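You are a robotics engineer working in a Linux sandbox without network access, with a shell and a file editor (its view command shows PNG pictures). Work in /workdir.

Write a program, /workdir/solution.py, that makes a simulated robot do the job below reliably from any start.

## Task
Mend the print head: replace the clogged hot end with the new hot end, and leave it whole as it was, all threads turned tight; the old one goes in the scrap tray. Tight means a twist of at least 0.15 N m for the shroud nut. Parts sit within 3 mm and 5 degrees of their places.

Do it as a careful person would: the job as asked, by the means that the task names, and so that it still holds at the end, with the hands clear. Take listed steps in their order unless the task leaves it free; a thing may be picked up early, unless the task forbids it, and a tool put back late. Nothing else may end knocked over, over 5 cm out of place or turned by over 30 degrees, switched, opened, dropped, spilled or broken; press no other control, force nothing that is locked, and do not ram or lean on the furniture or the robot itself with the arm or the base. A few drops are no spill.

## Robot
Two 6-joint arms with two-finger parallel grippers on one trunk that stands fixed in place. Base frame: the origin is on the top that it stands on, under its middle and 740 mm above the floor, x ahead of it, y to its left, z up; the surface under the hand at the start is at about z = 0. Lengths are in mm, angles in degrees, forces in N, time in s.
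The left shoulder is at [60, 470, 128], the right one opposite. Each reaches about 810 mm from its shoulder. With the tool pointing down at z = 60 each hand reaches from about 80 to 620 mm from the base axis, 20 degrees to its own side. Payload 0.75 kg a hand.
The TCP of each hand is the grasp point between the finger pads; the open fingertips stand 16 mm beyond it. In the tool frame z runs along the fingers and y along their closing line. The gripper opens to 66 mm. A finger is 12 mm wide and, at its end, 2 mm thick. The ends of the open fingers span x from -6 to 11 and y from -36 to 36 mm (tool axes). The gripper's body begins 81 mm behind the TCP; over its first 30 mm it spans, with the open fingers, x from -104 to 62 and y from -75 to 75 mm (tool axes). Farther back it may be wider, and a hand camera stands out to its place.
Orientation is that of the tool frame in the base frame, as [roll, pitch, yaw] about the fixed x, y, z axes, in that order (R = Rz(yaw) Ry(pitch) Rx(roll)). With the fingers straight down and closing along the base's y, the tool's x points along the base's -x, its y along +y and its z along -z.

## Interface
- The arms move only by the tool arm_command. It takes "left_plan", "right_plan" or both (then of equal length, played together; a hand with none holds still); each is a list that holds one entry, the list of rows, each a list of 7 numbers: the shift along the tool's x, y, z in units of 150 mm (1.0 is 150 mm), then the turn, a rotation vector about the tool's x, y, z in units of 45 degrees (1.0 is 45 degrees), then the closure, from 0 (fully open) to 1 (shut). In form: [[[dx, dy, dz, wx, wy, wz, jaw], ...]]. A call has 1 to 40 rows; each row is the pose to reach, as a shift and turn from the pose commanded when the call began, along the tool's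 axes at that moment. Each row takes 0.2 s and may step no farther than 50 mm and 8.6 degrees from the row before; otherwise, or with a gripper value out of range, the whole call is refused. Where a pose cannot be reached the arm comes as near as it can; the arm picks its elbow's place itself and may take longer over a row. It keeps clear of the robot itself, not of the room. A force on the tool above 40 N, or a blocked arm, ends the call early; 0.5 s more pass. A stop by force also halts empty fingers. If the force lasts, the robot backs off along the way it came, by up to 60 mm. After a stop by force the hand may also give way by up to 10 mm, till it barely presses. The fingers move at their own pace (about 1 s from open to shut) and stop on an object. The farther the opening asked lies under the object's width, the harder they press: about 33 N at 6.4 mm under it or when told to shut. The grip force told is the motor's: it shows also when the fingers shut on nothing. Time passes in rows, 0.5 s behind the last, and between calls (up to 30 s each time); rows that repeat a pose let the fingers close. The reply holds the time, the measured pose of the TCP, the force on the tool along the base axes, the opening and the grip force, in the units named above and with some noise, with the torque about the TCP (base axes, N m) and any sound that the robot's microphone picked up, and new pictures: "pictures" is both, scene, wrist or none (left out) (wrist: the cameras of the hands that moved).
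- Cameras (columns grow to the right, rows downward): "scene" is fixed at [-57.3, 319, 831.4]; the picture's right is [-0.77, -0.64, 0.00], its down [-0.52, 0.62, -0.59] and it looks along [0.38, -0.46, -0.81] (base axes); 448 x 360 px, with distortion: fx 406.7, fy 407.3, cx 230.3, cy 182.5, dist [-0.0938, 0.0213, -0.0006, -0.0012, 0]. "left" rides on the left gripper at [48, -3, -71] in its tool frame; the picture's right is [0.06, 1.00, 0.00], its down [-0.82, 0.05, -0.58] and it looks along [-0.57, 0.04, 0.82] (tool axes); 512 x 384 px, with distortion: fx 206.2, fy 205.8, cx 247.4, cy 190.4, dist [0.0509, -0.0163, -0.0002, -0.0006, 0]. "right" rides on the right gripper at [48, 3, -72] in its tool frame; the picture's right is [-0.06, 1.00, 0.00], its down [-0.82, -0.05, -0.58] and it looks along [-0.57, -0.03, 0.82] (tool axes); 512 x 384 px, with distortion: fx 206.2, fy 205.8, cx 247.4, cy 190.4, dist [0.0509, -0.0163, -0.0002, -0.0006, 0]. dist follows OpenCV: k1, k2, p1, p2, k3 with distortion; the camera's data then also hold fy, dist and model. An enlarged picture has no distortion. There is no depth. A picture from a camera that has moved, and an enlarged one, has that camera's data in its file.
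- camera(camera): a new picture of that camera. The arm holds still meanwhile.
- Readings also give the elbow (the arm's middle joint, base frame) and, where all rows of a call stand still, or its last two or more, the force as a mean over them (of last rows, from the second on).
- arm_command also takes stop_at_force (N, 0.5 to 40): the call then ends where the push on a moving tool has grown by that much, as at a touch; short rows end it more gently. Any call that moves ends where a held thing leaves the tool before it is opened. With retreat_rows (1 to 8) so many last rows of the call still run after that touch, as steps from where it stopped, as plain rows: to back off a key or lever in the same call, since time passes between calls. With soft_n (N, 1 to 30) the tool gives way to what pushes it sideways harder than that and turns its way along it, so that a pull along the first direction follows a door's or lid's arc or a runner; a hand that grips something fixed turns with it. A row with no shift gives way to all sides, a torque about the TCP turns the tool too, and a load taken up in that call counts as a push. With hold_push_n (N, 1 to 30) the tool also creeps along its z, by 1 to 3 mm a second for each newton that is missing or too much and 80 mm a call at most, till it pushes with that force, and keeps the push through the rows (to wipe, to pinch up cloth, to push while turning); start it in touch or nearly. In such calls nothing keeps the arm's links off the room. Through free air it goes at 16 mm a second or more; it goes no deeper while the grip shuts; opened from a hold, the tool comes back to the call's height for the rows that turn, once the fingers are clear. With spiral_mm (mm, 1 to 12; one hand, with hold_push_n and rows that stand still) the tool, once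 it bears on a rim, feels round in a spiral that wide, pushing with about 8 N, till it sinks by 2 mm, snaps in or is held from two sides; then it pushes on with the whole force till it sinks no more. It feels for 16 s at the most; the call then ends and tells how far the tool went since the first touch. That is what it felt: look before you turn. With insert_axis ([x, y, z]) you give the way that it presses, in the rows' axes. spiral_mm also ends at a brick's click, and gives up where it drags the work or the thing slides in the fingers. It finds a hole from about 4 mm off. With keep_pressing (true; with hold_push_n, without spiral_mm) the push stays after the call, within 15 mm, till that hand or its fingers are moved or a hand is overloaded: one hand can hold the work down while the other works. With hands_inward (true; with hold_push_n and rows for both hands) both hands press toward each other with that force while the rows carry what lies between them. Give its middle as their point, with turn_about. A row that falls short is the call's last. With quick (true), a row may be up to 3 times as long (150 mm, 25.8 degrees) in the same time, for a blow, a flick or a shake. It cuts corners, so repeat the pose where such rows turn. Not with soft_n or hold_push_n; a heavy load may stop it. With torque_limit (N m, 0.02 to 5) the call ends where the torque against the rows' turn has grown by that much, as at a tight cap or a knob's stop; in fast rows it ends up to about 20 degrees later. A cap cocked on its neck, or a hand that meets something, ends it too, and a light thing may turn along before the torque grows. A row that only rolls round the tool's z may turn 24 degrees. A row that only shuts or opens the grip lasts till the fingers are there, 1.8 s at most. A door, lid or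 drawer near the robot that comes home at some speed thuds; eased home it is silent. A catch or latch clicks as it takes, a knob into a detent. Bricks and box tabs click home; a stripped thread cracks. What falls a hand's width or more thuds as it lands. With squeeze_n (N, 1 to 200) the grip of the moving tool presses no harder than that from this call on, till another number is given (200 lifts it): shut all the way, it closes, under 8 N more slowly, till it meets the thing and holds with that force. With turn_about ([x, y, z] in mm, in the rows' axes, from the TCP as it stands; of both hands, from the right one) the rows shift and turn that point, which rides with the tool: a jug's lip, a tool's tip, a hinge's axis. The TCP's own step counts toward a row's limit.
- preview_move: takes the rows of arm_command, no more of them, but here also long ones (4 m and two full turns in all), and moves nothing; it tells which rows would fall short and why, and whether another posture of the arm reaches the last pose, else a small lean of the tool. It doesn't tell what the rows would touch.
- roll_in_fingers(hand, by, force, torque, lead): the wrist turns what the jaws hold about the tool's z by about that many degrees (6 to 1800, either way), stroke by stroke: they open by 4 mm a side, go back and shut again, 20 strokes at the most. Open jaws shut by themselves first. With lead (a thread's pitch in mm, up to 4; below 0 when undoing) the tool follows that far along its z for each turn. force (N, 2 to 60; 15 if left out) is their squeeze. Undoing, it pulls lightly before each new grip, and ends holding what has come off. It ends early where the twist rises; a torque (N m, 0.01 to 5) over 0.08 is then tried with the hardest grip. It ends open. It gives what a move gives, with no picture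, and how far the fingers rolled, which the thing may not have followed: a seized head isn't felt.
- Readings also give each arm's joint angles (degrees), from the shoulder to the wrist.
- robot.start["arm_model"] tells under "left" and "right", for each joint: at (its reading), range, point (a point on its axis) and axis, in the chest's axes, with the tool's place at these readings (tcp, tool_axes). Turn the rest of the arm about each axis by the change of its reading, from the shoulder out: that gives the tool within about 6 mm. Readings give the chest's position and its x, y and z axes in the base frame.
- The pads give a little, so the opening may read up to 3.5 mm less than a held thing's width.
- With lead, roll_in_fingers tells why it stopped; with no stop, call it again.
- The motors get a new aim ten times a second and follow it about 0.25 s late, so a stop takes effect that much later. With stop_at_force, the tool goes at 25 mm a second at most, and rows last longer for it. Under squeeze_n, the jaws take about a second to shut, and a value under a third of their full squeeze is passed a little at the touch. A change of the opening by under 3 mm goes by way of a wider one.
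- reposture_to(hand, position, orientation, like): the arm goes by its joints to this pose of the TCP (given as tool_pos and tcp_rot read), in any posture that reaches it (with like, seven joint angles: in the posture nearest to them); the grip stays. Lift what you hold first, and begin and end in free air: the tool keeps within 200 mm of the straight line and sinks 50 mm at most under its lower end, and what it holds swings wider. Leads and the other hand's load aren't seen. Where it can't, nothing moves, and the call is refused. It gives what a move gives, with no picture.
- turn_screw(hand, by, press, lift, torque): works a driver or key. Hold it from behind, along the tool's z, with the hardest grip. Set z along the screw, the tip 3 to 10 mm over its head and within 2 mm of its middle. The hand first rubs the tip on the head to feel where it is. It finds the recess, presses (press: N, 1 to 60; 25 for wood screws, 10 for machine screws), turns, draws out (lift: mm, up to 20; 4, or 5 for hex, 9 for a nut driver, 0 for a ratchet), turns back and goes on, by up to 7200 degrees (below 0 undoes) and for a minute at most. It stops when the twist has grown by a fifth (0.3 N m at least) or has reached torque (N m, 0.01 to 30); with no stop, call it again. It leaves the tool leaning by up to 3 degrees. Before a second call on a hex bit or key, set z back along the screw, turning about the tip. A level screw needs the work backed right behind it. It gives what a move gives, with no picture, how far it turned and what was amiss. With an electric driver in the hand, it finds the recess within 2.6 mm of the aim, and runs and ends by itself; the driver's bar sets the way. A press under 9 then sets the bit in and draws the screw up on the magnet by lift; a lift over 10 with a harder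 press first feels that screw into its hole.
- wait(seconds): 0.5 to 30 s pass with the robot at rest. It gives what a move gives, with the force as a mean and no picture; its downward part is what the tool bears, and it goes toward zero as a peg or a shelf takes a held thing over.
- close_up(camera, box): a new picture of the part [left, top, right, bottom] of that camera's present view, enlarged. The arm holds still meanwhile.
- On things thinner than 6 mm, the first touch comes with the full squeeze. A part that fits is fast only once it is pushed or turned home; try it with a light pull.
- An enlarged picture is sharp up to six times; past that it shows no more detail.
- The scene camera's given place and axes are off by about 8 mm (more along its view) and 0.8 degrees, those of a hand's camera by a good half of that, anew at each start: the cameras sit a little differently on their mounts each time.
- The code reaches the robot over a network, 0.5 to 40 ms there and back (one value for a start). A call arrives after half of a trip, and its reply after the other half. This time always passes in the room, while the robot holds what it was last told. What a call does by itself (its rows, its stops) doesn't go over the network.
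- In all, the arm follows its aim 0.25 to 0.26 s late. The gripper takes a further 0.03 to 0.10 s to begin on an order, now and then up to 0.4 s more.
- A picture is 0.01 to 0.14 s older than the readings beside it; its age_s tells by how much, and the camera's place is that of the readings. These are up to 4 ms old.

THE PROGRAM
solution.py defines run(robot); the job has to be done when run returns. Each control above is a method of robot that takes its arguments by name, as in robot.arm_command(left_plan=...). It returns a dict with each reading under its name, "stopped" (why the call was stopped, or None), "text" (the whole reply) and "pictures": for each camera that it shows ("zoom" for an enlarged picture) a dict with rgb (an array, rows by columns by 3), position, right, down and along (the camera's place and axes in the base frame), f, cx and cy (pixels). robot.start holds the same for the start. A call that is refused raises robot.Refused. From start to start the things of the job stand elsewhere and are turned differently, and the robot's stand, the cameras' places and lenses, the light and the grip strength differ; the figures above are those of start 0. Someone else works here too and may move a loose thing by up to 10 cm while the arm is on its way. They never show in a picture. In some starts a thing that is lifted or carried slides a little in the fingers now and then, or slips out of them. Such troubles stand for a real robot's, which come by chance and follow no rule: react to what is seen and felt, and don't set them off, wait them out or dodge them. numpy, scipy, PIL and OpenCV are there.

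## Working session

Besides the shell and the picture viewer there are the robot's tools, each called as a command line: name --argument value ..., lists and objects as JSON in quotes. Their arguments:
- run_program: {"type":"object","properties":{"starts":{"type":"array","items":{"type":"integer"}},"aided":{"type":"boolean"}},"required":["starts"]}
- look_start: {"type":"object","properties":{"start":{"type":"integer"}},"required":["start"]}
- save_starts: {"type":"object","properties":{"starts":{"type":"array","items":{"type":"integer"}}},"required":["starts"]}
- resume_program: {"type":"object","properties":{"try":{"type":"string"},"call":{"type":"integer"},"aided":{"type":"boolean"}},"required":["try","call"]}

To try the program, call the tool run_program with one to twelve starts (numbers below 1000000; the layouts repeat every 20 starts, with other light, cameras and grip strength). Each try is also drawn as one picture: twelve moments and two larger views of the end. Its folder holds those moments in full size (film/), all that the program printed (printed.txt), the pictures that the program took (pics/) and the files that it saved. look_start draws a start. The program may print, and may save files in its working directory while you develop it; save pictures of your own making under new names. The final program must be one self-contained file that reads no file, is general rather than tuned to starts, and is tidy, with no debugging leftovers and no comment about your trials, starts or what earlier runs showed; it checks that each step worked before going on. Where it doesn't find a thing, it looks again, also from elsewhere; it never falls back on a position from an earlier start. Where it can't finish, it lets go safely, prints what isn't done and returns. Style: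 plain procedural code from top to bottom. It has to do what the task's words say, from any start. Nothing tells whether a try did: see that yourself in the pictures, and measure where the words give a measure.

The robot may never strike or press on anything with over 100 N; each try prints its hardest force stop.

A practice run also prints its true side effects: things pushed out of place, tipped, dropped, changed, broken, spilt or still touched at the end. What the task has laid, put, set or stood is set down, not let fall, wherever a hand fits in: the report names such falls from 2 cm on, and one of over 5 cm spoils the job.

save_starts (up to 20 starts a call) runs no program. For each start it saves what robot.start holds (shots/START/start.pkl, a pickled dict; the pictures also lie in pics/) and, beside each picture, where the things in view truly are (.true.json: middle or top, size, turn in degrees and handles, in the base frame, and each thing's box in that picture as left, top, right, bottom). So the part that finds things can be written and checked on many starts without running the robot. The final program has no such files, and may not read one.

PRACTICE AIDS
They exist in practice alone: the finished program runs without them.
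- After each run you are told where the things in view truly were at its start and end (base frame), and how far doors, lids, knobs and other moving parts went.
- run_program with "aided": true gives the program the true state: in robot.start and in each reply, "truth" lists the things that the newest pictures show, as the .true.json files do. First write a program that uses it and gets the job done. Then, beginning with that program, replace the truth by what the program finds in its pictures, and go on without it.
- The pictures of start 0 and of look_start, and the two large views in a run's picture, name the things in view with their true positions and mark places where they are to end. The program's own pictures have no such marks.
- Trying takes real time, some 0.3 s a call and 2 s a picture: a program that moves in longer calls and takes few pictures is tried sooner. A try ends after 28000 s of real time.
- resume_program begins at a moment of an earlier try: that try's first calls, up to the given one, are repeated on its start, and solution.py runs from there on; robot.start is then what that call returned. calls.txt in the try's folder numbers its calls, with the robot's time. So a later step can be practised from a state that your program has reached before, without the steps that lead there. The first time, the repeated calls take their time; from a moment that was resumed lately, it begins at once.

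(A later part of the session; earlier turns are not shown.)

run_program --starts '[0,3]' --aided true

```text
start 0: the program ran to its end; ended at 445 s after 273 calls; force stops 0; side effects: none; picture: runs/030_start0/film.png
truly, at the start (base frame, mm): new hot end middle [399.0, -24.0, 11.0], turned 178.0 degrees; neck clamp middle [307.0, 60.0, 43.0], turned -90.0 degrees; cooling fan middle [279.0, 60.0, 46.0], turned -90.0 degrees; fan shroud middle [282.0, 60.0, 46.0], turned -90.0 degrees; shroud nut middle [307.0, 89.0, 62.0], turned -90.0 degrees; shroud nut middle [307.0, 31.0, 62.0], turned -90.0 degrees; clogged hot end middle [275.0, 60.0, 29.0], turned -90.0 degrees; scrap top [252.0, -220.0, 4.0], turned -117.0 degrees; scrap tray middle [252.0, -220.0, 12.0], turned -117.0 degrees; leaflet middle [566.0, 5.0, 133.0], turned -94.0 degrees
truly, at the end (base frame, mm): new hot end middle [193.0, 210.0, 11.0], turned 63.0 degrees; neck clamp middle [307.0, 60.0, 43.0], turned -90.0 degrees; cooling fan middle [279.0, 60.0, 46.0], turned -90.0 degrees; fan shroud middle [282.0, 60.0, 46.0], turned -90.0 degrees; shroud nut middle [307.0, 89.0, 62.0], turned -90.0 degrees; shroud nut middle [307.0, 31.0, 62.0], turned -90.0 degrees; clogged hot end middle [275.0, 60.0, 29.0], turned -90.0 degrees; scrap top [252.0, -220.0, 4.0], turned -117.0 degrees; scrap tray middle [252.0, -220.0, 12.0], turned -117.0 degrees; leaflet middle [566.0, 5.0, 133.0], turned -94.0 degrees
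right arm fell short.
Setback: the right arm fell short.
Setback: the right arm fell short.
Setback: the right arm fell short.
Setback: the right arm fell short.
flipped astray 55.0 [([196.0, -68.0, 11.0], -127.0, 90)]
Setback: the right arm fell short.
Setback: the right arm fell short.
Setback: the right arm fell short.
Setback: the right arm fell short.
Setback: the right arm fell short.
Setback: the right arm fell short.
Setback: the right arm fell short.
Setback: the right arm fell short.
Setback: the right arm fell short.
Setback: the right arm fell short.
Setback: the right arm fell short.
Setback: the right arm fell short.
Setback: the right arm fell short.
Setback: the right arm fell short.
Setback: the right arm fell short.
Setback: the right arm fell short.
Setback: the right arm fell short.
Setback: the right arm fell short.
Setback: the right arm fell short.
Setback: the right arm fell short.
righted astray 55.0 [([196.0, -68.0, 11.0], -127.0, 90)]
Setback: the right arm fell short.
Setback: the right arm fell short.
Setback: the right arm fell short.
Setback: the right arm fell short.
Setback: the right arm fell short.
Setback: the right arm fell short.
Setback: the right arm fell short.
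Setback: the right arm fell short.
Setback: the right arm fell short.
Setback: the right arm fell short.
Setback: the right arm fell short.
Setback: the right arm fell short.
Setback: the right arm fell short.
Setback: the right arm fell short.
Setback: the right arm fell short.
Setback: the right arm fell short.
Setback: the right arm fell short.
Setback: the right arm fell short.
Setback: the right arm fell short.
Setback: the right arm fell short.
flipped astray 55.0 [([196.0, -68.0, 11.0], -127.0, 90)]
Setback: the right arm fell short.
Setback: the right arm fell short.
Setback: the right arm fell short.
Setback: the right arm fell short.
Setback: the right arm fell short.
Setback: the right arm fell short.
Setback: the right arm fell short.
Setback: the right arm fell short.
Setback: the right arm fell short.
Setback: the right arm fell short.
Setback: the right arm fell short.
Setback: the right arm fell short.
Setback: the right arm fell short.
Setback: the right arm fell short.
Setback: the right arm fell short.
Setback: the right arm fell short.
Setback: the new hot end lies elsewhere now.
righted table 0.0 [([295.0, 194.0, 11.0], 62.0, 180)]
flipped table 0.0 [([193.0, 210.0, 11.0], 63.0, 180)]
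righted table 0.0 [([193.0, 210.0, 11.0], 63.0, 180)]

start 3: the program ran to its end; ended at 430 s after 202 calls; force stops 0; side effects: none; picture: runs/030_start3/film.png
truly, at the start (base frame, mm): new hot end middle [354.0, 105.0, 11.0], turned -20.0 degrees; neck clamp middle [257.0, 60.0, 43.0], turned -90.0 degrees; cooling fan middle [229.0, 60.0, 46.0], turned -90.0 degrees; fan shroud middle [232.0, 60.0, 46.0], turned -90.0 degrees; shroud nut middle [257.0, 89.0, 62.0], turned -90.0 degrees; shroud nut middle [257.0, 31.0, 62.0], turned -90.0 degrees; clogged hot end middle [225.0, 60.0, 29.0], turned -90.0 degrees; scrap top [263.0, -162.0, 4.0], turned 163.0 degrees; leaflet middle [516.0, -8.0, 133.0], turned -89.0 degrees; scrap tray middle [263.0, -162.0, 12.0], turned 163.0 degrees
truly, at the end (base frame, mm): new hot end middle [231.0, 200.0, 11.0], turned 13.0 degrees; neck clamp middle [257.0, 60.0, 43.0], turned -90.0 degrees; cooling fan middle [229.0, 60.0, 46.0], turned -90.0 degrees; fan shroud middle [232.0, 60.0, 46.0], turned -90.0 degrees; shroud nut middle [257.0, 89.0, 62.0], turned -90.0 degrees; shroud nut middle [257.0, 31.0, 62.0], turned -90.0 degrees; clogged hot end middle [225.0, 60.0, 29.0], turned -90.0 degrees; scrap top [263.0, -162.0, 4.0], turned 163.0 degrees; scrap tray middle [263.0, -162.0, 12.0], turned 163.0 degrees; leaflet middle [516.0, -8.0, 133.0], turned -89.0 degrees
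flipped astray 90.0 [([107.0, 136.0, 11.0], -100.0, 90)]
righted table 0.0 [([176.0, 201.0, 11.0], 19.0, 180)]
flipped astray 90.0 [([175.0, 199.0, 11.0], -83.0, 90)]
righted table 0.0 [([177.0, 202.0, 11.0], -164.0, 0)]
flipped astray 90.0 [([214.0, 189.0, 11.0], 161.0, 90)]
Setback: the new hot end lies elsewhere now.
righted table 0.0 [([217.0, 189.0, 11.0], 59.0, 180)]
flipped table 0.0 [([231.0, 200.0, 11.0], 13.0, 180)]
righted table 0.0 [([231.0, 200.0, 11.0], 13.0, 180)]
```

```bash
cd /workdir; ls; wc -l src/*; cat build.sh; grep -n SOUND runs/030_start0/notes.txt | head
```

```text
build.sh
dev
old
pics
runs
shots
solution.py
src
start0
  138 src/a_geom.py
  124 src/b_model.py
  197 src/c_fit.py
  209 src/d_arm.py
  242 src/e_see.py
  222 src/f_way.py
  269 src/g_job.py
   81 src/h_run.py
 1482 total
#!/bin/bash
cd /workdir; cat src/[a-y]_*.py dev/hooks.py dev/$1.py > solution.py; python -c "import ast;ast.parse(open('solution.py').read());exec(open('solution.py').read())"
76:[60 129s] SOUND ut of reach, approached as far as the arm can: row 9 (row 9: the arm would meet the robot's body; short by 5.0 mm and 1.0 degrees)
80:[61 130s] SOUND ut of reach, approached as far as the arm can: row 1 (row 1: the arm would meet the robot's body; short by 7.0 mm and 1.0 degrees)
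83:[62 130s] SOUND ut of reach, approached as far as the arm can: row 1 (row 1: the arm would meet the robot's body; short by 7.0 mm and 1.0 degrees)
86:[63 131s] SOUND ut of reach, approached as far as the arm can: row 1 (row 1: the arm would meet the robot's body; short by 7.0 mm and 1.0 degrees)
89:[64 132s] SOUND ut of reach, approached as far as the arm can: row 1 (row 1: the arm would meet the robot's body; short by 7.0 mm and 1.0 degrees)
92:[65 132s] SOUND ut of reach, approached as far as the arm can: row 1 (row 1: the arm would meet the robot's body; short by 7.0 mm and 1.0 degrees)
95:[66 133s] SOUND ut of reach, approached as far as the arm can: row 1 (row 1: the arm would meet the robot's body; short by 7.0 mm and 1.0 degrees)
98:[67 134s] SOUND ut of reach, approached as far as the arm can: row 1 (row 1: the arm would meet the robot's body; short by 7.0 mm and 1.0 degrees)
101:[68 135s] SOUND ut of reach, approached as far as the arm can: row 1 (row 1: the arm would meet the robot's body; short by 7.0 mm and 1.0 degrees)
104:[69 136s] SOUND ut of reach, approached as far as the arm can: row 1 (row 1: the arm would meet the robot's body; short by 7.0 mm and 1.0 degrees)
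```

```bash
cd /workdir; cat src/a_geom.py src/b_model.py src/c_fit.py
```

```text
import cv2
import numpy as np
from numpy.linalg import inv
from scipy.ndimage import gaussian_filter1d
from scipy.optimize import least_squares
from scipy.spatial.transform import Rotation


# ---------------------------------------------------------------- poses (4 x 4, mm and degrees)

def pose(shift=(0, 0, 0), turn=(0, 0, 0)):
    T = np.eye(4)
    T[:3, :3] = cv2.Rodrigues(np.radians(np.array(turn, float)))[0]
    T[:3, 3] = shift
    return T


def raised(T, height):
    return pose((0, 0, height)) @ T


def turned(T, pivot, turn):
    return pose(pivot, turn) @ pose(np.negative(pivot)) @ T


def apply(T, points):
    return np.asarray(points, float) @ T[:3, :3].T + T[:3, 3]


def turn_of(T):
    return Rotation.from_matrix(T[:3, :3]).as_rotvec(degrees=True)


def yaw_of(T):
    return np.degrees(np.arctan2(T[1, 0] - T[0, 1], T[0, 0] + T[1, 1]))


def tilt_of(T):
    return np.degrees(np.arccos(np.clip(T[2, 2], -1, 1)))


def apart(first, second):
    """The distance and the angle between two poses."""
    change = inv(first) @ second
    return np.array([norm(change[:3, 3]), norm(turn_of(change))])


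def wrap(angle, period=360):
    return (angle + period / 2) % period - period / 2


def norm(v):
    return np.linalg.norm(v, axis=-1)


def unit(v):
    return v / np.maximum(norm(v), 1e-9)[..., None]


# ---------------------------------------------------------------- solids

def loft(paint, low, high, weight=1.0, spacing=2.0):
    """A solid between two rings of points, with its face planes and sample points on its edges."""
    low, high = np.array(low, float), np.array(high, float)
    up = unit(np.cross(low - low.mean(0), np.roll(low, -1, 0) - low.mean(0)).sum(0))
    if up @ (high - low).mean(0) < 0:
        low, high, up = low[::-1], high[::-1], -up
    low_next, high_next = np.roll(low, -1, 0), np.roll(high, -1, 0)
    sides = unit(np.cross(high_next - low, high - low_next))
    edges = []
    for i, side in enumerate(sides):
        edges += [(low[i], low_next[i], -up, side), (high[i], high_next[i], up, side),
                  (low[i], high[i], sides[i - 1], side)]
    samples = []
    for a, b, first, second in edges:
        count = int(norm(b - a) / spacing + 0.87)
        samples += [(a + (b - a) * (k + 0.5) / count, unit(b - a), first, second) for k in range(count)]
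    normals = np.vstack([sides, up, -up])
    offsets = (normals * np.vstack([low, high[0], low[0]])).sum(1)
    return dict(paint=paint, normals=normals, offsets=offsets, samples=np.array(samples).reshape(-1, 4, 3),
                corners=np.vstack([low, high]), weight=weight)


def prism(paint, outline, z0, z1, **options):
    return loft(paint, [(x, y, z0) for x, y in outline], [(x, y, z1) for x, y in outline], **options)


def box(paint, x0, x1, y0, y1, z0, z1, **options):
    return prism(paint, [(x0, y0), (x1, y0), (x1, y1), (x0, y1)], z0, z1, **options)


def ring(radius, x=0.0, y=0.0, count=20):
    angles = np.arange(count) * 2 * np.pi / count
    return np.c_[x + radius * np.cos(angles), y + radius * np.sin(angles)]


def rod(paint, x0, x1, radius, height, **options):
    """A cylinder along x."""
    return loft(paint, *[[(x, y, z) for y, z in ring(radius, 0, height)] for x in (x0, x1)], **options)


def body(*solids):
    """Joins solids; edges buried in another solid, or flush with one of the same paint, are left out."""
    samples, paints, weights = [], [], []
    for solid in solids:
        keep = np.full(len(solid["samples"]), solid["weight"] > 0)
        for other in solids:
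            if other is not solid:
                outside = (solid["samples"][:, 0] @ other["normals"].T - other["offsets"]).max(1)
                keep &= outside > (0.05 if other["paint"] == solid["paint"] else -0.05)
        samples.append(solid["samples"][keep])
        paints.append(np.full(keep.sum(), solid["paint"]))
        weights.append(np.full(keep.sum(), solid["weight"]))
    return dict(solids=solids, samples=np.vstack(samples), paints=np.concatenate(paints),
                weights=np.concatenate(weights), corners=np.vstack([s["corners"] for s in solids]))


def cast(origin, rays, scene, shrink=0.0):
    """Distance (in ray lengths) and paint of the first solid that each ray meets."""
    nearest = np.full(len(rays), np.inf)
    paints = np.full(len(rays), BEIGE)
    for shape, T in scene:
        start, local = apply(inv(T), origin), rays @ T[:3, :3]
        for solid in shape["solids"]:
            slope = local @ solid["normals"].T + 1e-12
            reach = (solid["offsets"] - shrink - solid["normals"] @ start) / slope
            enter = np.where(slope < 0, reach, 0).max(1)
            hit = (enter < np.where(slope > 0, reach, np.inf).min(1)) & (enter < nearest)
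            nearest[hit], paints[hit] = enter[hit], solid["paint"]
    return nearest, paints


def corners_of(group):
    return np.vstack([apply(T, shape["corners"]) for shape, T in group])


def moved(T, group):
    return [(shape, T @ local) for shape, local in group]


# ---------------------------------------------------------------- the things of the job

# Paints, as log(red / green), log(blue / green) and log brightness. The table is beige.
BEIGE, STEEL, GREY, BLACK, TEAL, ORANGE, YELLOW, BLUE, RED, PURPLE = range(10)
PAINTS = np.array([(0.14, -0.24, 5.1), (0.09, -0.07, 5.1), (0.08, -0.06, 4.9), (0.10, -0.13, 3.8), (-0.65, -0.10, 4.6),
                   (0.60, -0.60, 4.8), (0.23, -0.88, 4.7), (-0.40, 0.45, 4.5), (1.15, -0.22, 3.9), (0.48, 0.58, 4.6)])
COLOUR_SPREAD = np.array([0.04, 0.04, 0.25])

# The head's frame lies on the table midway between the two studs, x from the nozzle to the neck.
# A part's frame has the same axes and lies in its underside, below where it is gripped.
SIDES = (1, -1)
STUD_Y, THREAD_PITCH, THREAD_LENGTH = 29.0, 0.8, 5.0

# The parts have some play on the fixture, so its own edges weigh more than theirs.
FIXTURE = body(
    box(STEEL, -103.5, 33.6, -61.5, 61.5, 9.05, 9.15, weight=4, spacing=3),
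    box(GREY, -90.5, 22.2, -42.2, 42.2, 15.9, 16, weight=4, spacing=3),
    *[prism(BLACK, ring(1.75, x, 53.1 * s, 12), 13.04, 13.06, weight=4, spacing=1)
      for x in (-93.25, 23.1) for s in SIDES],
    *[box(GREY, -6.9, 6.9, 22.2 * s, 35.8 * s, 18, 34.9, weight=1.6, spacing=3) for s in SIDES],
    *[box(GREY, x - 4.1, x + 4.1, 11.6 * s, 19.9 * s, 18, 40.5, weight=1.6, spacing=3)
      for x in (-44.1, -12.1) for s in SIDES],
    *[prism(GREY, ring(2.55, 0, STUD_Y * s, 12), 35, 68.5, weight=1.2, spacing=3) for s in SIDES])

NUT = body(
    prism(ORANGE, ring(10.49 + 0.47 * np.cos(np.arange(48) * np.pi / 3), count=48), 4.2, 13.67),
    prism(ORANGE, ring(6.94), 0.1, 4.3),
    prism(ORANGE, ring(2.9, count=12), 0, 0.02),
    prism(YELLOW, ring(4.42), 14, 14.02))

SHROUD = body(
    box(TEAL, -35.15, -23, -26, 26, 14, 17.15),
    box(TEAL, -34.6, -32.4, -23, 23, 4, 16),
    box(TEAL, 15, 32, -37, 37, 13.1, 16.8),
    *[box(TEAL, -34.6, 12.7, 26 * s, 23.6 * s, 0, 16) for s in SIDES],
    *[box(TEAL, -35.15, 15.5, 26 * s, 17 * s, 14, 17.15) for s in SIDES],
    *[box(TEAL, -19 + 6.85 * k, -16 + 6.85 * k, -18, 18, 14, 17.15, spacing=4) for k in range(5)])

FAN = body(box(BLACK, -20, 20, -20, 20, 0, 10), prism(STEEL, ring(7.75), 10, 10.02))

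CLAMP = body(
    box(YELLOW, -7, 7, -37, 37, 0, 15.9),
    *[prism(YELLOW, ring(3.2, 0, STUD_Y * s, 12), z, z + 0.02) for z in (-0.08, 15.96) for s in SIDES])


def scrap_tray():
    def outline(inset, z):
        x, y, cut = 55 - inset, 75.1 - inset, 5 - 0.58 * inset
        return [(a * s, b * s, z) for s in SIDES for a, b in ((x, cut - y), (x, y - cut), (x - cut, y), (cut - x, y))]

    def wall(k, inset, z):
        outer, inner = outline(inset, z), outline(inset + 2.3, z)
        return [outer[k - 1], outer[k], inner[k], inner[k - 1]]

    return body(loft(PURPLE, outline(2.9, 0.1), outline(2.9, 4), weight=0),
                *[loft(PURPLE, wall(k, 1.9, 0), wall(k, 0, 24), spacing=5) for k in range(8)])


def hot_end(block):
    return body(
        *[box(RED, -18.05 + 3.45 * k, -16.5 + 3.45 * k, -11, 11, 0.1, 21.9, weight=0.3 if k % 10 else 1, spacing=4)
          for k in range(11)],
        rod(RED, -17.8, 36.1, 5.75, 11), rod(RED, 36.1, 42.1, 9.8, 11), rod(BLACK, 42.1, 46.1, 3.8, 11),
        box(block, -45.55, -24.5, -9.55, 9.55, 0.5, 21.5), rod(YELLOW, -54, -45.55, 2, 11, weight=0))


def fingers(opening):
    """Both fingers in the tool's frame."""
    def section(side, z, x0, x1, inner, outer):
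        return [(x, side * (opening / 2 + y), z) for x, y in ((x0, inner), (x1, inner), (x1, outer), (x0, outer))]

    solids = []
    for side in SIDES:
        tip, middle = section(side, 16, -1.46, 8.61, -0.08, 1.5), section(side, -14, -11.97, 14.29, 2.9, 15.7)
        solids += [loft(BLACK, tip, middle, spacing=0.7),
                   loft(BLACK, middle, section(side, -50, -25, 23, 6, 36), weight=0, spacing=50)]
    return body(*solids)


# keys: the paints that give a thing away; middle, area: of the patch that the first one shows.
# period: the turn after which it looks the same; flips: turns about a level axis that make no difference.
# near_misses: poses that its edges fit almost as well.
# home: its place in the head; lead_in: where (x, z) it is lined up on the way there.
# stands: frames that are upright while it stands on an end.
# ways: the hand's turns that grip it; rolls: turns that show it other sides of about the same width.
# tips, ahead: where the fingertips and the TCP then are; width, gap: the opening on it and round it.
def nut(side):
    return dict(shape=NUT, keys=[ORANGE], middle=(0, 0, 9), area=380, period=45, threaded=True,
                near_misses=[pose(turn=(0, 0, 15 * s)) for s in SIDES],
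                home=pose((0, STUD_Y * side, 55)), lead_in=[(0, 18.5)],
                ways=range(0, 360, 45), tips=4, ahead=0.8, width=22, gap=33)


def end(block, flips):
    quarter, *flips = [turned(np.eye(4), (0, 0, 11), (angle, 0, 0)) for angle in (90, *flips)]
    return dict(shape=hot_end(block), keys=[RED, block], middle=(0, 0, 11), area=1400, period=360, flips=flips,
                near_misses=[pose((3.45 * s, 0, 0)) for s in SIDES],
                home=pose((-28, 0, 18)), lead_in=[(0, 27), (0, 10)],
                ways=(180, 0), rolls=[quarter], tips=8, ahead=2.5, width=22, gap=33)


THINGS = {
    "head": dict(shape=FIXTURE, keys=[TEAL, ORANGE], middle=(-23, 0, 52), area=3000, period=360,
                 near_misses=[pose((x, y, 0)) for x, y in ring(14, count=6)]),
    "tray": dict(shape=scrap_tray(), keys=[PURPLE], middle=(0, 0, 12), area=18000, period=180),
    "left nut": nut(1),
    "right nut": nut(-1),
    "shroud": dict(shape=SHROUD, keys=[TEAL], middle=(0, 0, 9), area=3200, period=360,
                   near_misses=[pose((3 * s, 0, 0)) for s in SIDES],
                   home=pose((-23, 0, 38)), lead_in=[(0, 22.5)], ways=(180, 0), tips=4, ahead=3.5, width=52, gap=66),
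    "fan": dict(shape=FAN, keys=[BLACK], middle=(0, 0, 5), area=1600, period=90,
                home=pose((-28.1, 0, 40.9)), lead_in=[(-2.5, 14), (-0.4, 7)],
                ways=(180, 0), rolls=[pose(turn=(0, 0, 90))], tips=3, ahead=3.5, width=40, gap=54),
    "clamp": dict(shape=CLAMP, keys=[YELLOW], middle=(0, 0, 8), area=1300, period=180,
                  flips=[pose((0, 0, 15.9), (0, 180, 0))],
                  home=pose((0, 0, 35.2)), lead_in=[(0, 38.5)], stands=[pose(turn=(90 * s, 0, 0)) for s in SIDES],
                  ways=(-90, 90), rolls=[pose((-8, 0, 8), (0, 90, 0))], tips=7.5, ahead=3.5, width=14, gap=26),
    "clogged hot end": end(BLACK, (90, 180, 270)),
    "new hot end": end(BLUE, (180,)),
}
NUTS = ["right nut", "left nut"]
COVERS = ["shroud", "fan", "clamp"]


# ---------------------------------------------------------------- fitting shapes to pictures

NEAR, FAR = (16, 8, 5, 3), (44, 24, 10, 5, 3)  # how many pixels off an edge is looked for, round by round


def make_view(picture, camera_pose=None):
    given = np.eye(4)
    given[:3, :3] = Rotation.from_matrix(np.c_[picture["right"], picture["down"], picture["along"]]).as_matrix()
    given[:3, 3] = picture["position"]
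    return dict(rgb=picture["rgb"].astype(np.float32), f=picture["f"], centre=np.array([picture["cx"], picture["cy"]]),
                given=given, T=given if camera_pose is None else camera_pose, fingers=[])


def project(view, points):
    local = apply(inv(view["T"]), points)
    return view["f"] * local[..., :2] / np.maximum(local[..., 2:], 1.0) + view["centre"]


def rays_of(view, pixels):
    flat = (np.asarray(pixels, float) - view["centre"]) / view["f"]
    return np.concatenate([flat, np.ones_like(flat[..., :1])], -1) @ view["T"][:3, :3].T


def on_level(view, pixels, z):
    """Where the pixels' rays meet the level plane at height z."""
    rays, eye = rays_of(view, pixels), view["T"][:3, 3]
    return eye + rays * (z - eye[2]) / np.minimum(rays[..., 2:], -1e-3)


def in_picture(view, pixels, border=0):
    return (pixels >= border).all(-1) & (pixels <= np.array(view["rgb"].shape[1::-1]) - 1 - border).all(-1)


def paints_of(view):
    """The nearest paint for each pixel."""
    logs = np.log(cv2.GaussianBlur(view["rgb"], (0, 0), 0.7) + 15.0)
    colours = np.stack([logs[..., 0] - logs[..., 1], logs[..., 2] - logs[..., 1], logs.mean(-1)], -1)
    return norm((colours[:, :, None] - PAINTS) * [1, 1, 0.3]).argmin(2)


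def visible_edges(view, group, others, creases):
    """Edge points of the group that the view should show: place, picture normal, colour step, weight."""
    eye = view["T"][:3, 3]
    samples = np.vstack([shape["samples"] @ T[:3, :3].T + np.outer([1, 0, 0, 0], T[:3, 3]) for shape, T in group])
    paints = np.concatenate([shape["paints"] for shape, _ in group])
    weights = np.concatenate([shape["weights"] for shape, _ in group])
    facing = np.einsum("nij,nj->ni", samples[:, 2:], unit(eye - samples[:, 0]))
    outline = (facing > 0).sum(1) == 1
    crease = creases & (facing.min(1) > 0.08) & ((samples[:, 2] * samples[:, 3]).sum(1) < 0.7)
    pixels = project(view, samples[:, 0])
    keep = (outline | crease) & in_picture(view, pixels, 4)
    scene = group + others + moved(view["T"], view["fingers"])
    keep[keep] = cast(eye, samples[keep, 0] - eye, scene, 0.1)[0] > 0.997
    samples, paints, weights, outline, pixels = (a[keep] for a in (samples, paints, weights, outline, pixels))
    points = samples[:, 0]
    normals = unit(project(view, points + 0.1 * samples[:, 1]) - pixels) @ np.array([[0.0, 1], [-1, 0]])
    outward = project(view, points + 0.1 * (samples[:, 2] + samples[:, 3])) - pixels
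    normals *= np.where((normals * outward).sum(1) < 0, -1, 1)[:, None]
    beside = np.vstack([pixels + 1.5 * normals, pixels - 1.5 * normals])
    depth, found = cast(eye, rays_of(view, beside), scene)
    clear = depth.reshape(2, -1).min(0) > apply(inv(view["T"]), points)[:, 2] - 6
    steps = np.where(outline[:, None], PAINTS[found[:len(points)]] - PAINTS[paints], 0.0)
    return points[clear], normals[clear], steps[clear], weights[clear]


def edge_responses(view, pixels, normals, steps, reach):
    """How much the picture looks like each expected edge, pixel by pixel along its normal."""
    along = np.arange(-reach - 6, reach + 7)[None, :, None] * normals[:, None]
    profile = 0
    for side in (-2, -1, 0, 1, 2):
        grid = (pixels[:, None] + along + side * normals[:, None, ::-1] * [1, -1]).astype(np.float32)
        profile = profile + cv2.remap(view["rgb"], grid, None, cv2.INTER_LINEAR, borderMode=cv2.BORDER_REPLICATE) / 5
    slope = gaussian_filter1d(profile, 1.0, axis=1, order=1) / (gaussian_filter1d(profile, 5.0, axis=1) + 15)
    slope = np.stack([slope[..., 0] - slope[..., 1], slope[..., 2] - slope[..., 1], slope.mean(-1)], -1)[:, 6:-6]
    scaled = steps / COLOUR_SPREAD
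    known = norm(scaled) > 2
    signed = np.einsum("nkc,nc->nk", slope / COLOUR_SPREAD, scaled) / np.maximum(norm(scaled), 1)[:, None] ** 2
    return np.where(known[:, None], np.maximum(signed, 0) * 4, np.abs(slope[..., 2]) * 6), known


def edge_candidates(response):
    """Offsets and strengths of the peaks in each row of responses."""
    left, middle, right = response[:, :-2], response[:, 1:-1], response[:, 2:]
    peak = (middle > left) & (middle >= right) & (middle > 0.15)
    fine = 0.5 * (right - left) / np.maximum(2 * middle - left - right, 1e-6)
    offsets = np.arange(middle.shape[1]) - middle.shape[1] // 2 + np.where(peak, fine, 0)
    return offsets, np.where(peak, np.tanh(1.5 * middle), 0)


def edge_jacobian(view, points, normals, frame):
    """Pixels along each normal for a shift (mm) and turn (degrees) along the frame's own axes."""
    local = apply(inv(view["T"]), points)
    pull = np.c_[normals, -(normals * local[:, :2]).sum(1) / local[:, 2]] * view["f"] / local[:, 2:]
    pull = pull @ view["T"][:3, :3].T @ frame[:3, :3]
    return np.c_[pull, np.radians(np.cross(apply(inv(frame), points), pull))]


def match_edges(view, group, others, frame, reach, creases=True):
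    points, normals, steps, weights = visible_edges(view, group, others, creases)
    if len(points) < 8:
        return None
    response, known = edge_responses(view, project(view, points), normals, steps, reach)
    offsets, strengths = edge_candidates(response)
    return dict(J=edge_jacobian(view, points, normals, frame), offsets=offsets, strengths=strengths,
                weights=weights * np.where(known, 1.0, 0.5), points=points, normals=normals, known=known)


def nearest_peaks(match, slid, width):
    gaps = match["offsets"] - slid[:, None]
    merit = match["strengths"] * np.exp(-0.5 * (gaps / width) ** 2)
    best = (np.arange(len(gaps)), merit.argmax(1))
    return gaps[best], merit[best]


def best_slide(match, reach):
    """The plain shift in the picture that brings most edges onto peaks."""
    strengths = gaussian_filter1d(match["strengths"], 2.0, axis=1, mode="constant") * match["weights"][:, None]
    slides = np.mgrid[-reach:reach + 1:2, -reach:reach + 1:2].reshape(2, -1).T
    slides = slides[norm(slides) <= reach]
    columns = np.rint(slides @ match["normals"].T).astype(int) + reach
    votes = strengths[np.arange(len(strengths)), columns].sum(1)
    return slides[np.argmax(votes * (1 - 0.15 * (norm(slides) / reach) ** 2))]


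def fit(view, group, others, frame, slack, reaches, creases=True):
    """Moves a rigid group of shapes till its edges lie on those in the picture.

    slack holds the expected errors along and about the frame's axes.
    Returns the move (in base axes) and the share of edges found.
    """
    total, prior = np.eye(4), np.diag(1.0 / np.array(slack, float) ** 2)
    for reach in reaches:
        here = total @ frame
        match = match_edges(view, moved(total, group), others, here, reach + 1, creases)
        if match is None:
            return np.eye(4), 0.0
        so_far = inv(frame) @ here
        so_far, step, J = np.r_[so_far[:3, 3], turn_of(so_far)], np.zeros(6), match["J"]
        if reach > 16:
            wanted = match["normals"] @ best_slide(match, reach)
            step = np.linalg.solve(J.T @ J / len(J) / 4 + prior, J.T @ wanted / len(J) / 4)
        for width in np.geomspace(0.6, 0.3, 8) * min(reach, 14):
            gaps, merit = nearest_peaks(match, J @ step, width)
            weights = merit * match["weights"] / max(width, 1.5) ** 2
            normal = J.T @ (J * weights[:, None]) + prior
            step += np.linalg.solve(normal, J.T @ (weights * gaps) - prior @ (so_far + step))
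        total = here @ pose(step[:3], step[3:]) @ inv(frame)
    return total, np.average(np.minimum(1, 2 * nearest_peaks(match, J @ step, 1.2)[1]), weights=match["weights"])


def patches(view, others, key, level, size):
    """The middles of a paint's patches that no known shape explains, taken to lie at this level; best size first."""
    mask = cv2.morphologyEx((paints_of(view) == key).astype(np.uint8), cv2.MORPH_CLOSE, np.ones((3, 3)))
    for shape, T in others + moved(view["T"], view["fingers"]):
        for solid in shape["solids"]:
            if solid["paint"] == key:
                fill_hull(mask, project(view, apply(T, solid["corners"])), 0, 4)
    _, _, stats, middles = cv2.connectedComponentsWithStats(mask)
    found = []
    for count, middle in zip(stats[1:, cv2.CC_STAT_AREA], middles[1:]):
        place, across, down = on_level(view, middle + [(0, 0), (1, 0), (0, 1)], level)
        ratio = count * norm(np.cross(across - place, down - place)) / size
        if count >= 8 and 0.15 < ratio < 6:
            found.append((abs(np.log(ratio)), place))
    return [place for _, place in sorted(found, key=lambda entry: entry[0])]


def fill_hull(picture, pixels, value, margin):
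    outline = cv2.convexHull(np.clip(pixels, -9999, 9999).round().astype(np.int32))
    cv2.fillConvexPoly(picture, outline, float(value))
    cv2.polylines(picture, [outline], True, float(value), max(1, 2 * margin))


def likely_poses(view, group, others, keys, guesses, rest=None):
    """Ranks guesses by how well their key paints cover those seen; returns (overlap, pose), best first.

    With rest, which moves a pose along the line of sight till it lies on something, they slide onto the paint first.
    """
    eye, spread = view["T"][:3, 3], project(view, np.vstack([apply(T, corners_of(group)) for T in guesses]))
    low, high = spread.min(0), spread.max(0)
    pixels = np.stack(np.meshgrid(*np.linspace(1.15 * low - 0.15 * high, 1.15 * high - 0.15 * low, 52).T), -1)
    pixels = pixels[in_picture(view, pixels)].round().astype(int)
    rays, paints = rays_of(view, pixels), paints_of(view)[pixels[:, 1], pixels[:, 0]]
    front, known = cast(eye, rays, others + moved(view["T"], view["fingers"]))
    there = (paints == keys[0]) & (paints != known)
    ranked = []
    for T in guesses:
        for slides_left in range(2 if rest else 0, -1, -1):
            depth, drawn = cast(eye, rays, moved(T, group))
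            here, second = ((depth < front) & (drawn == key) for key in (keys[0], keys[-1]))
            if slides_left and here.any() and there.any():
                T = rest(pose((rays[there].mean(0) - rays[here].mean(0)) * depth[here].mean()) @ T)
        overlap = (here & (paints == keys[0])).sum() / max(1, (here | there).sum())
        ranked.append((overlap * min(1, ((paints[second] == keys[-1]).sum() + 2) / (0.4 * second.sum() + 2)), T))
    return sorted(ranked, key=lambda entry: -entry[0])
```

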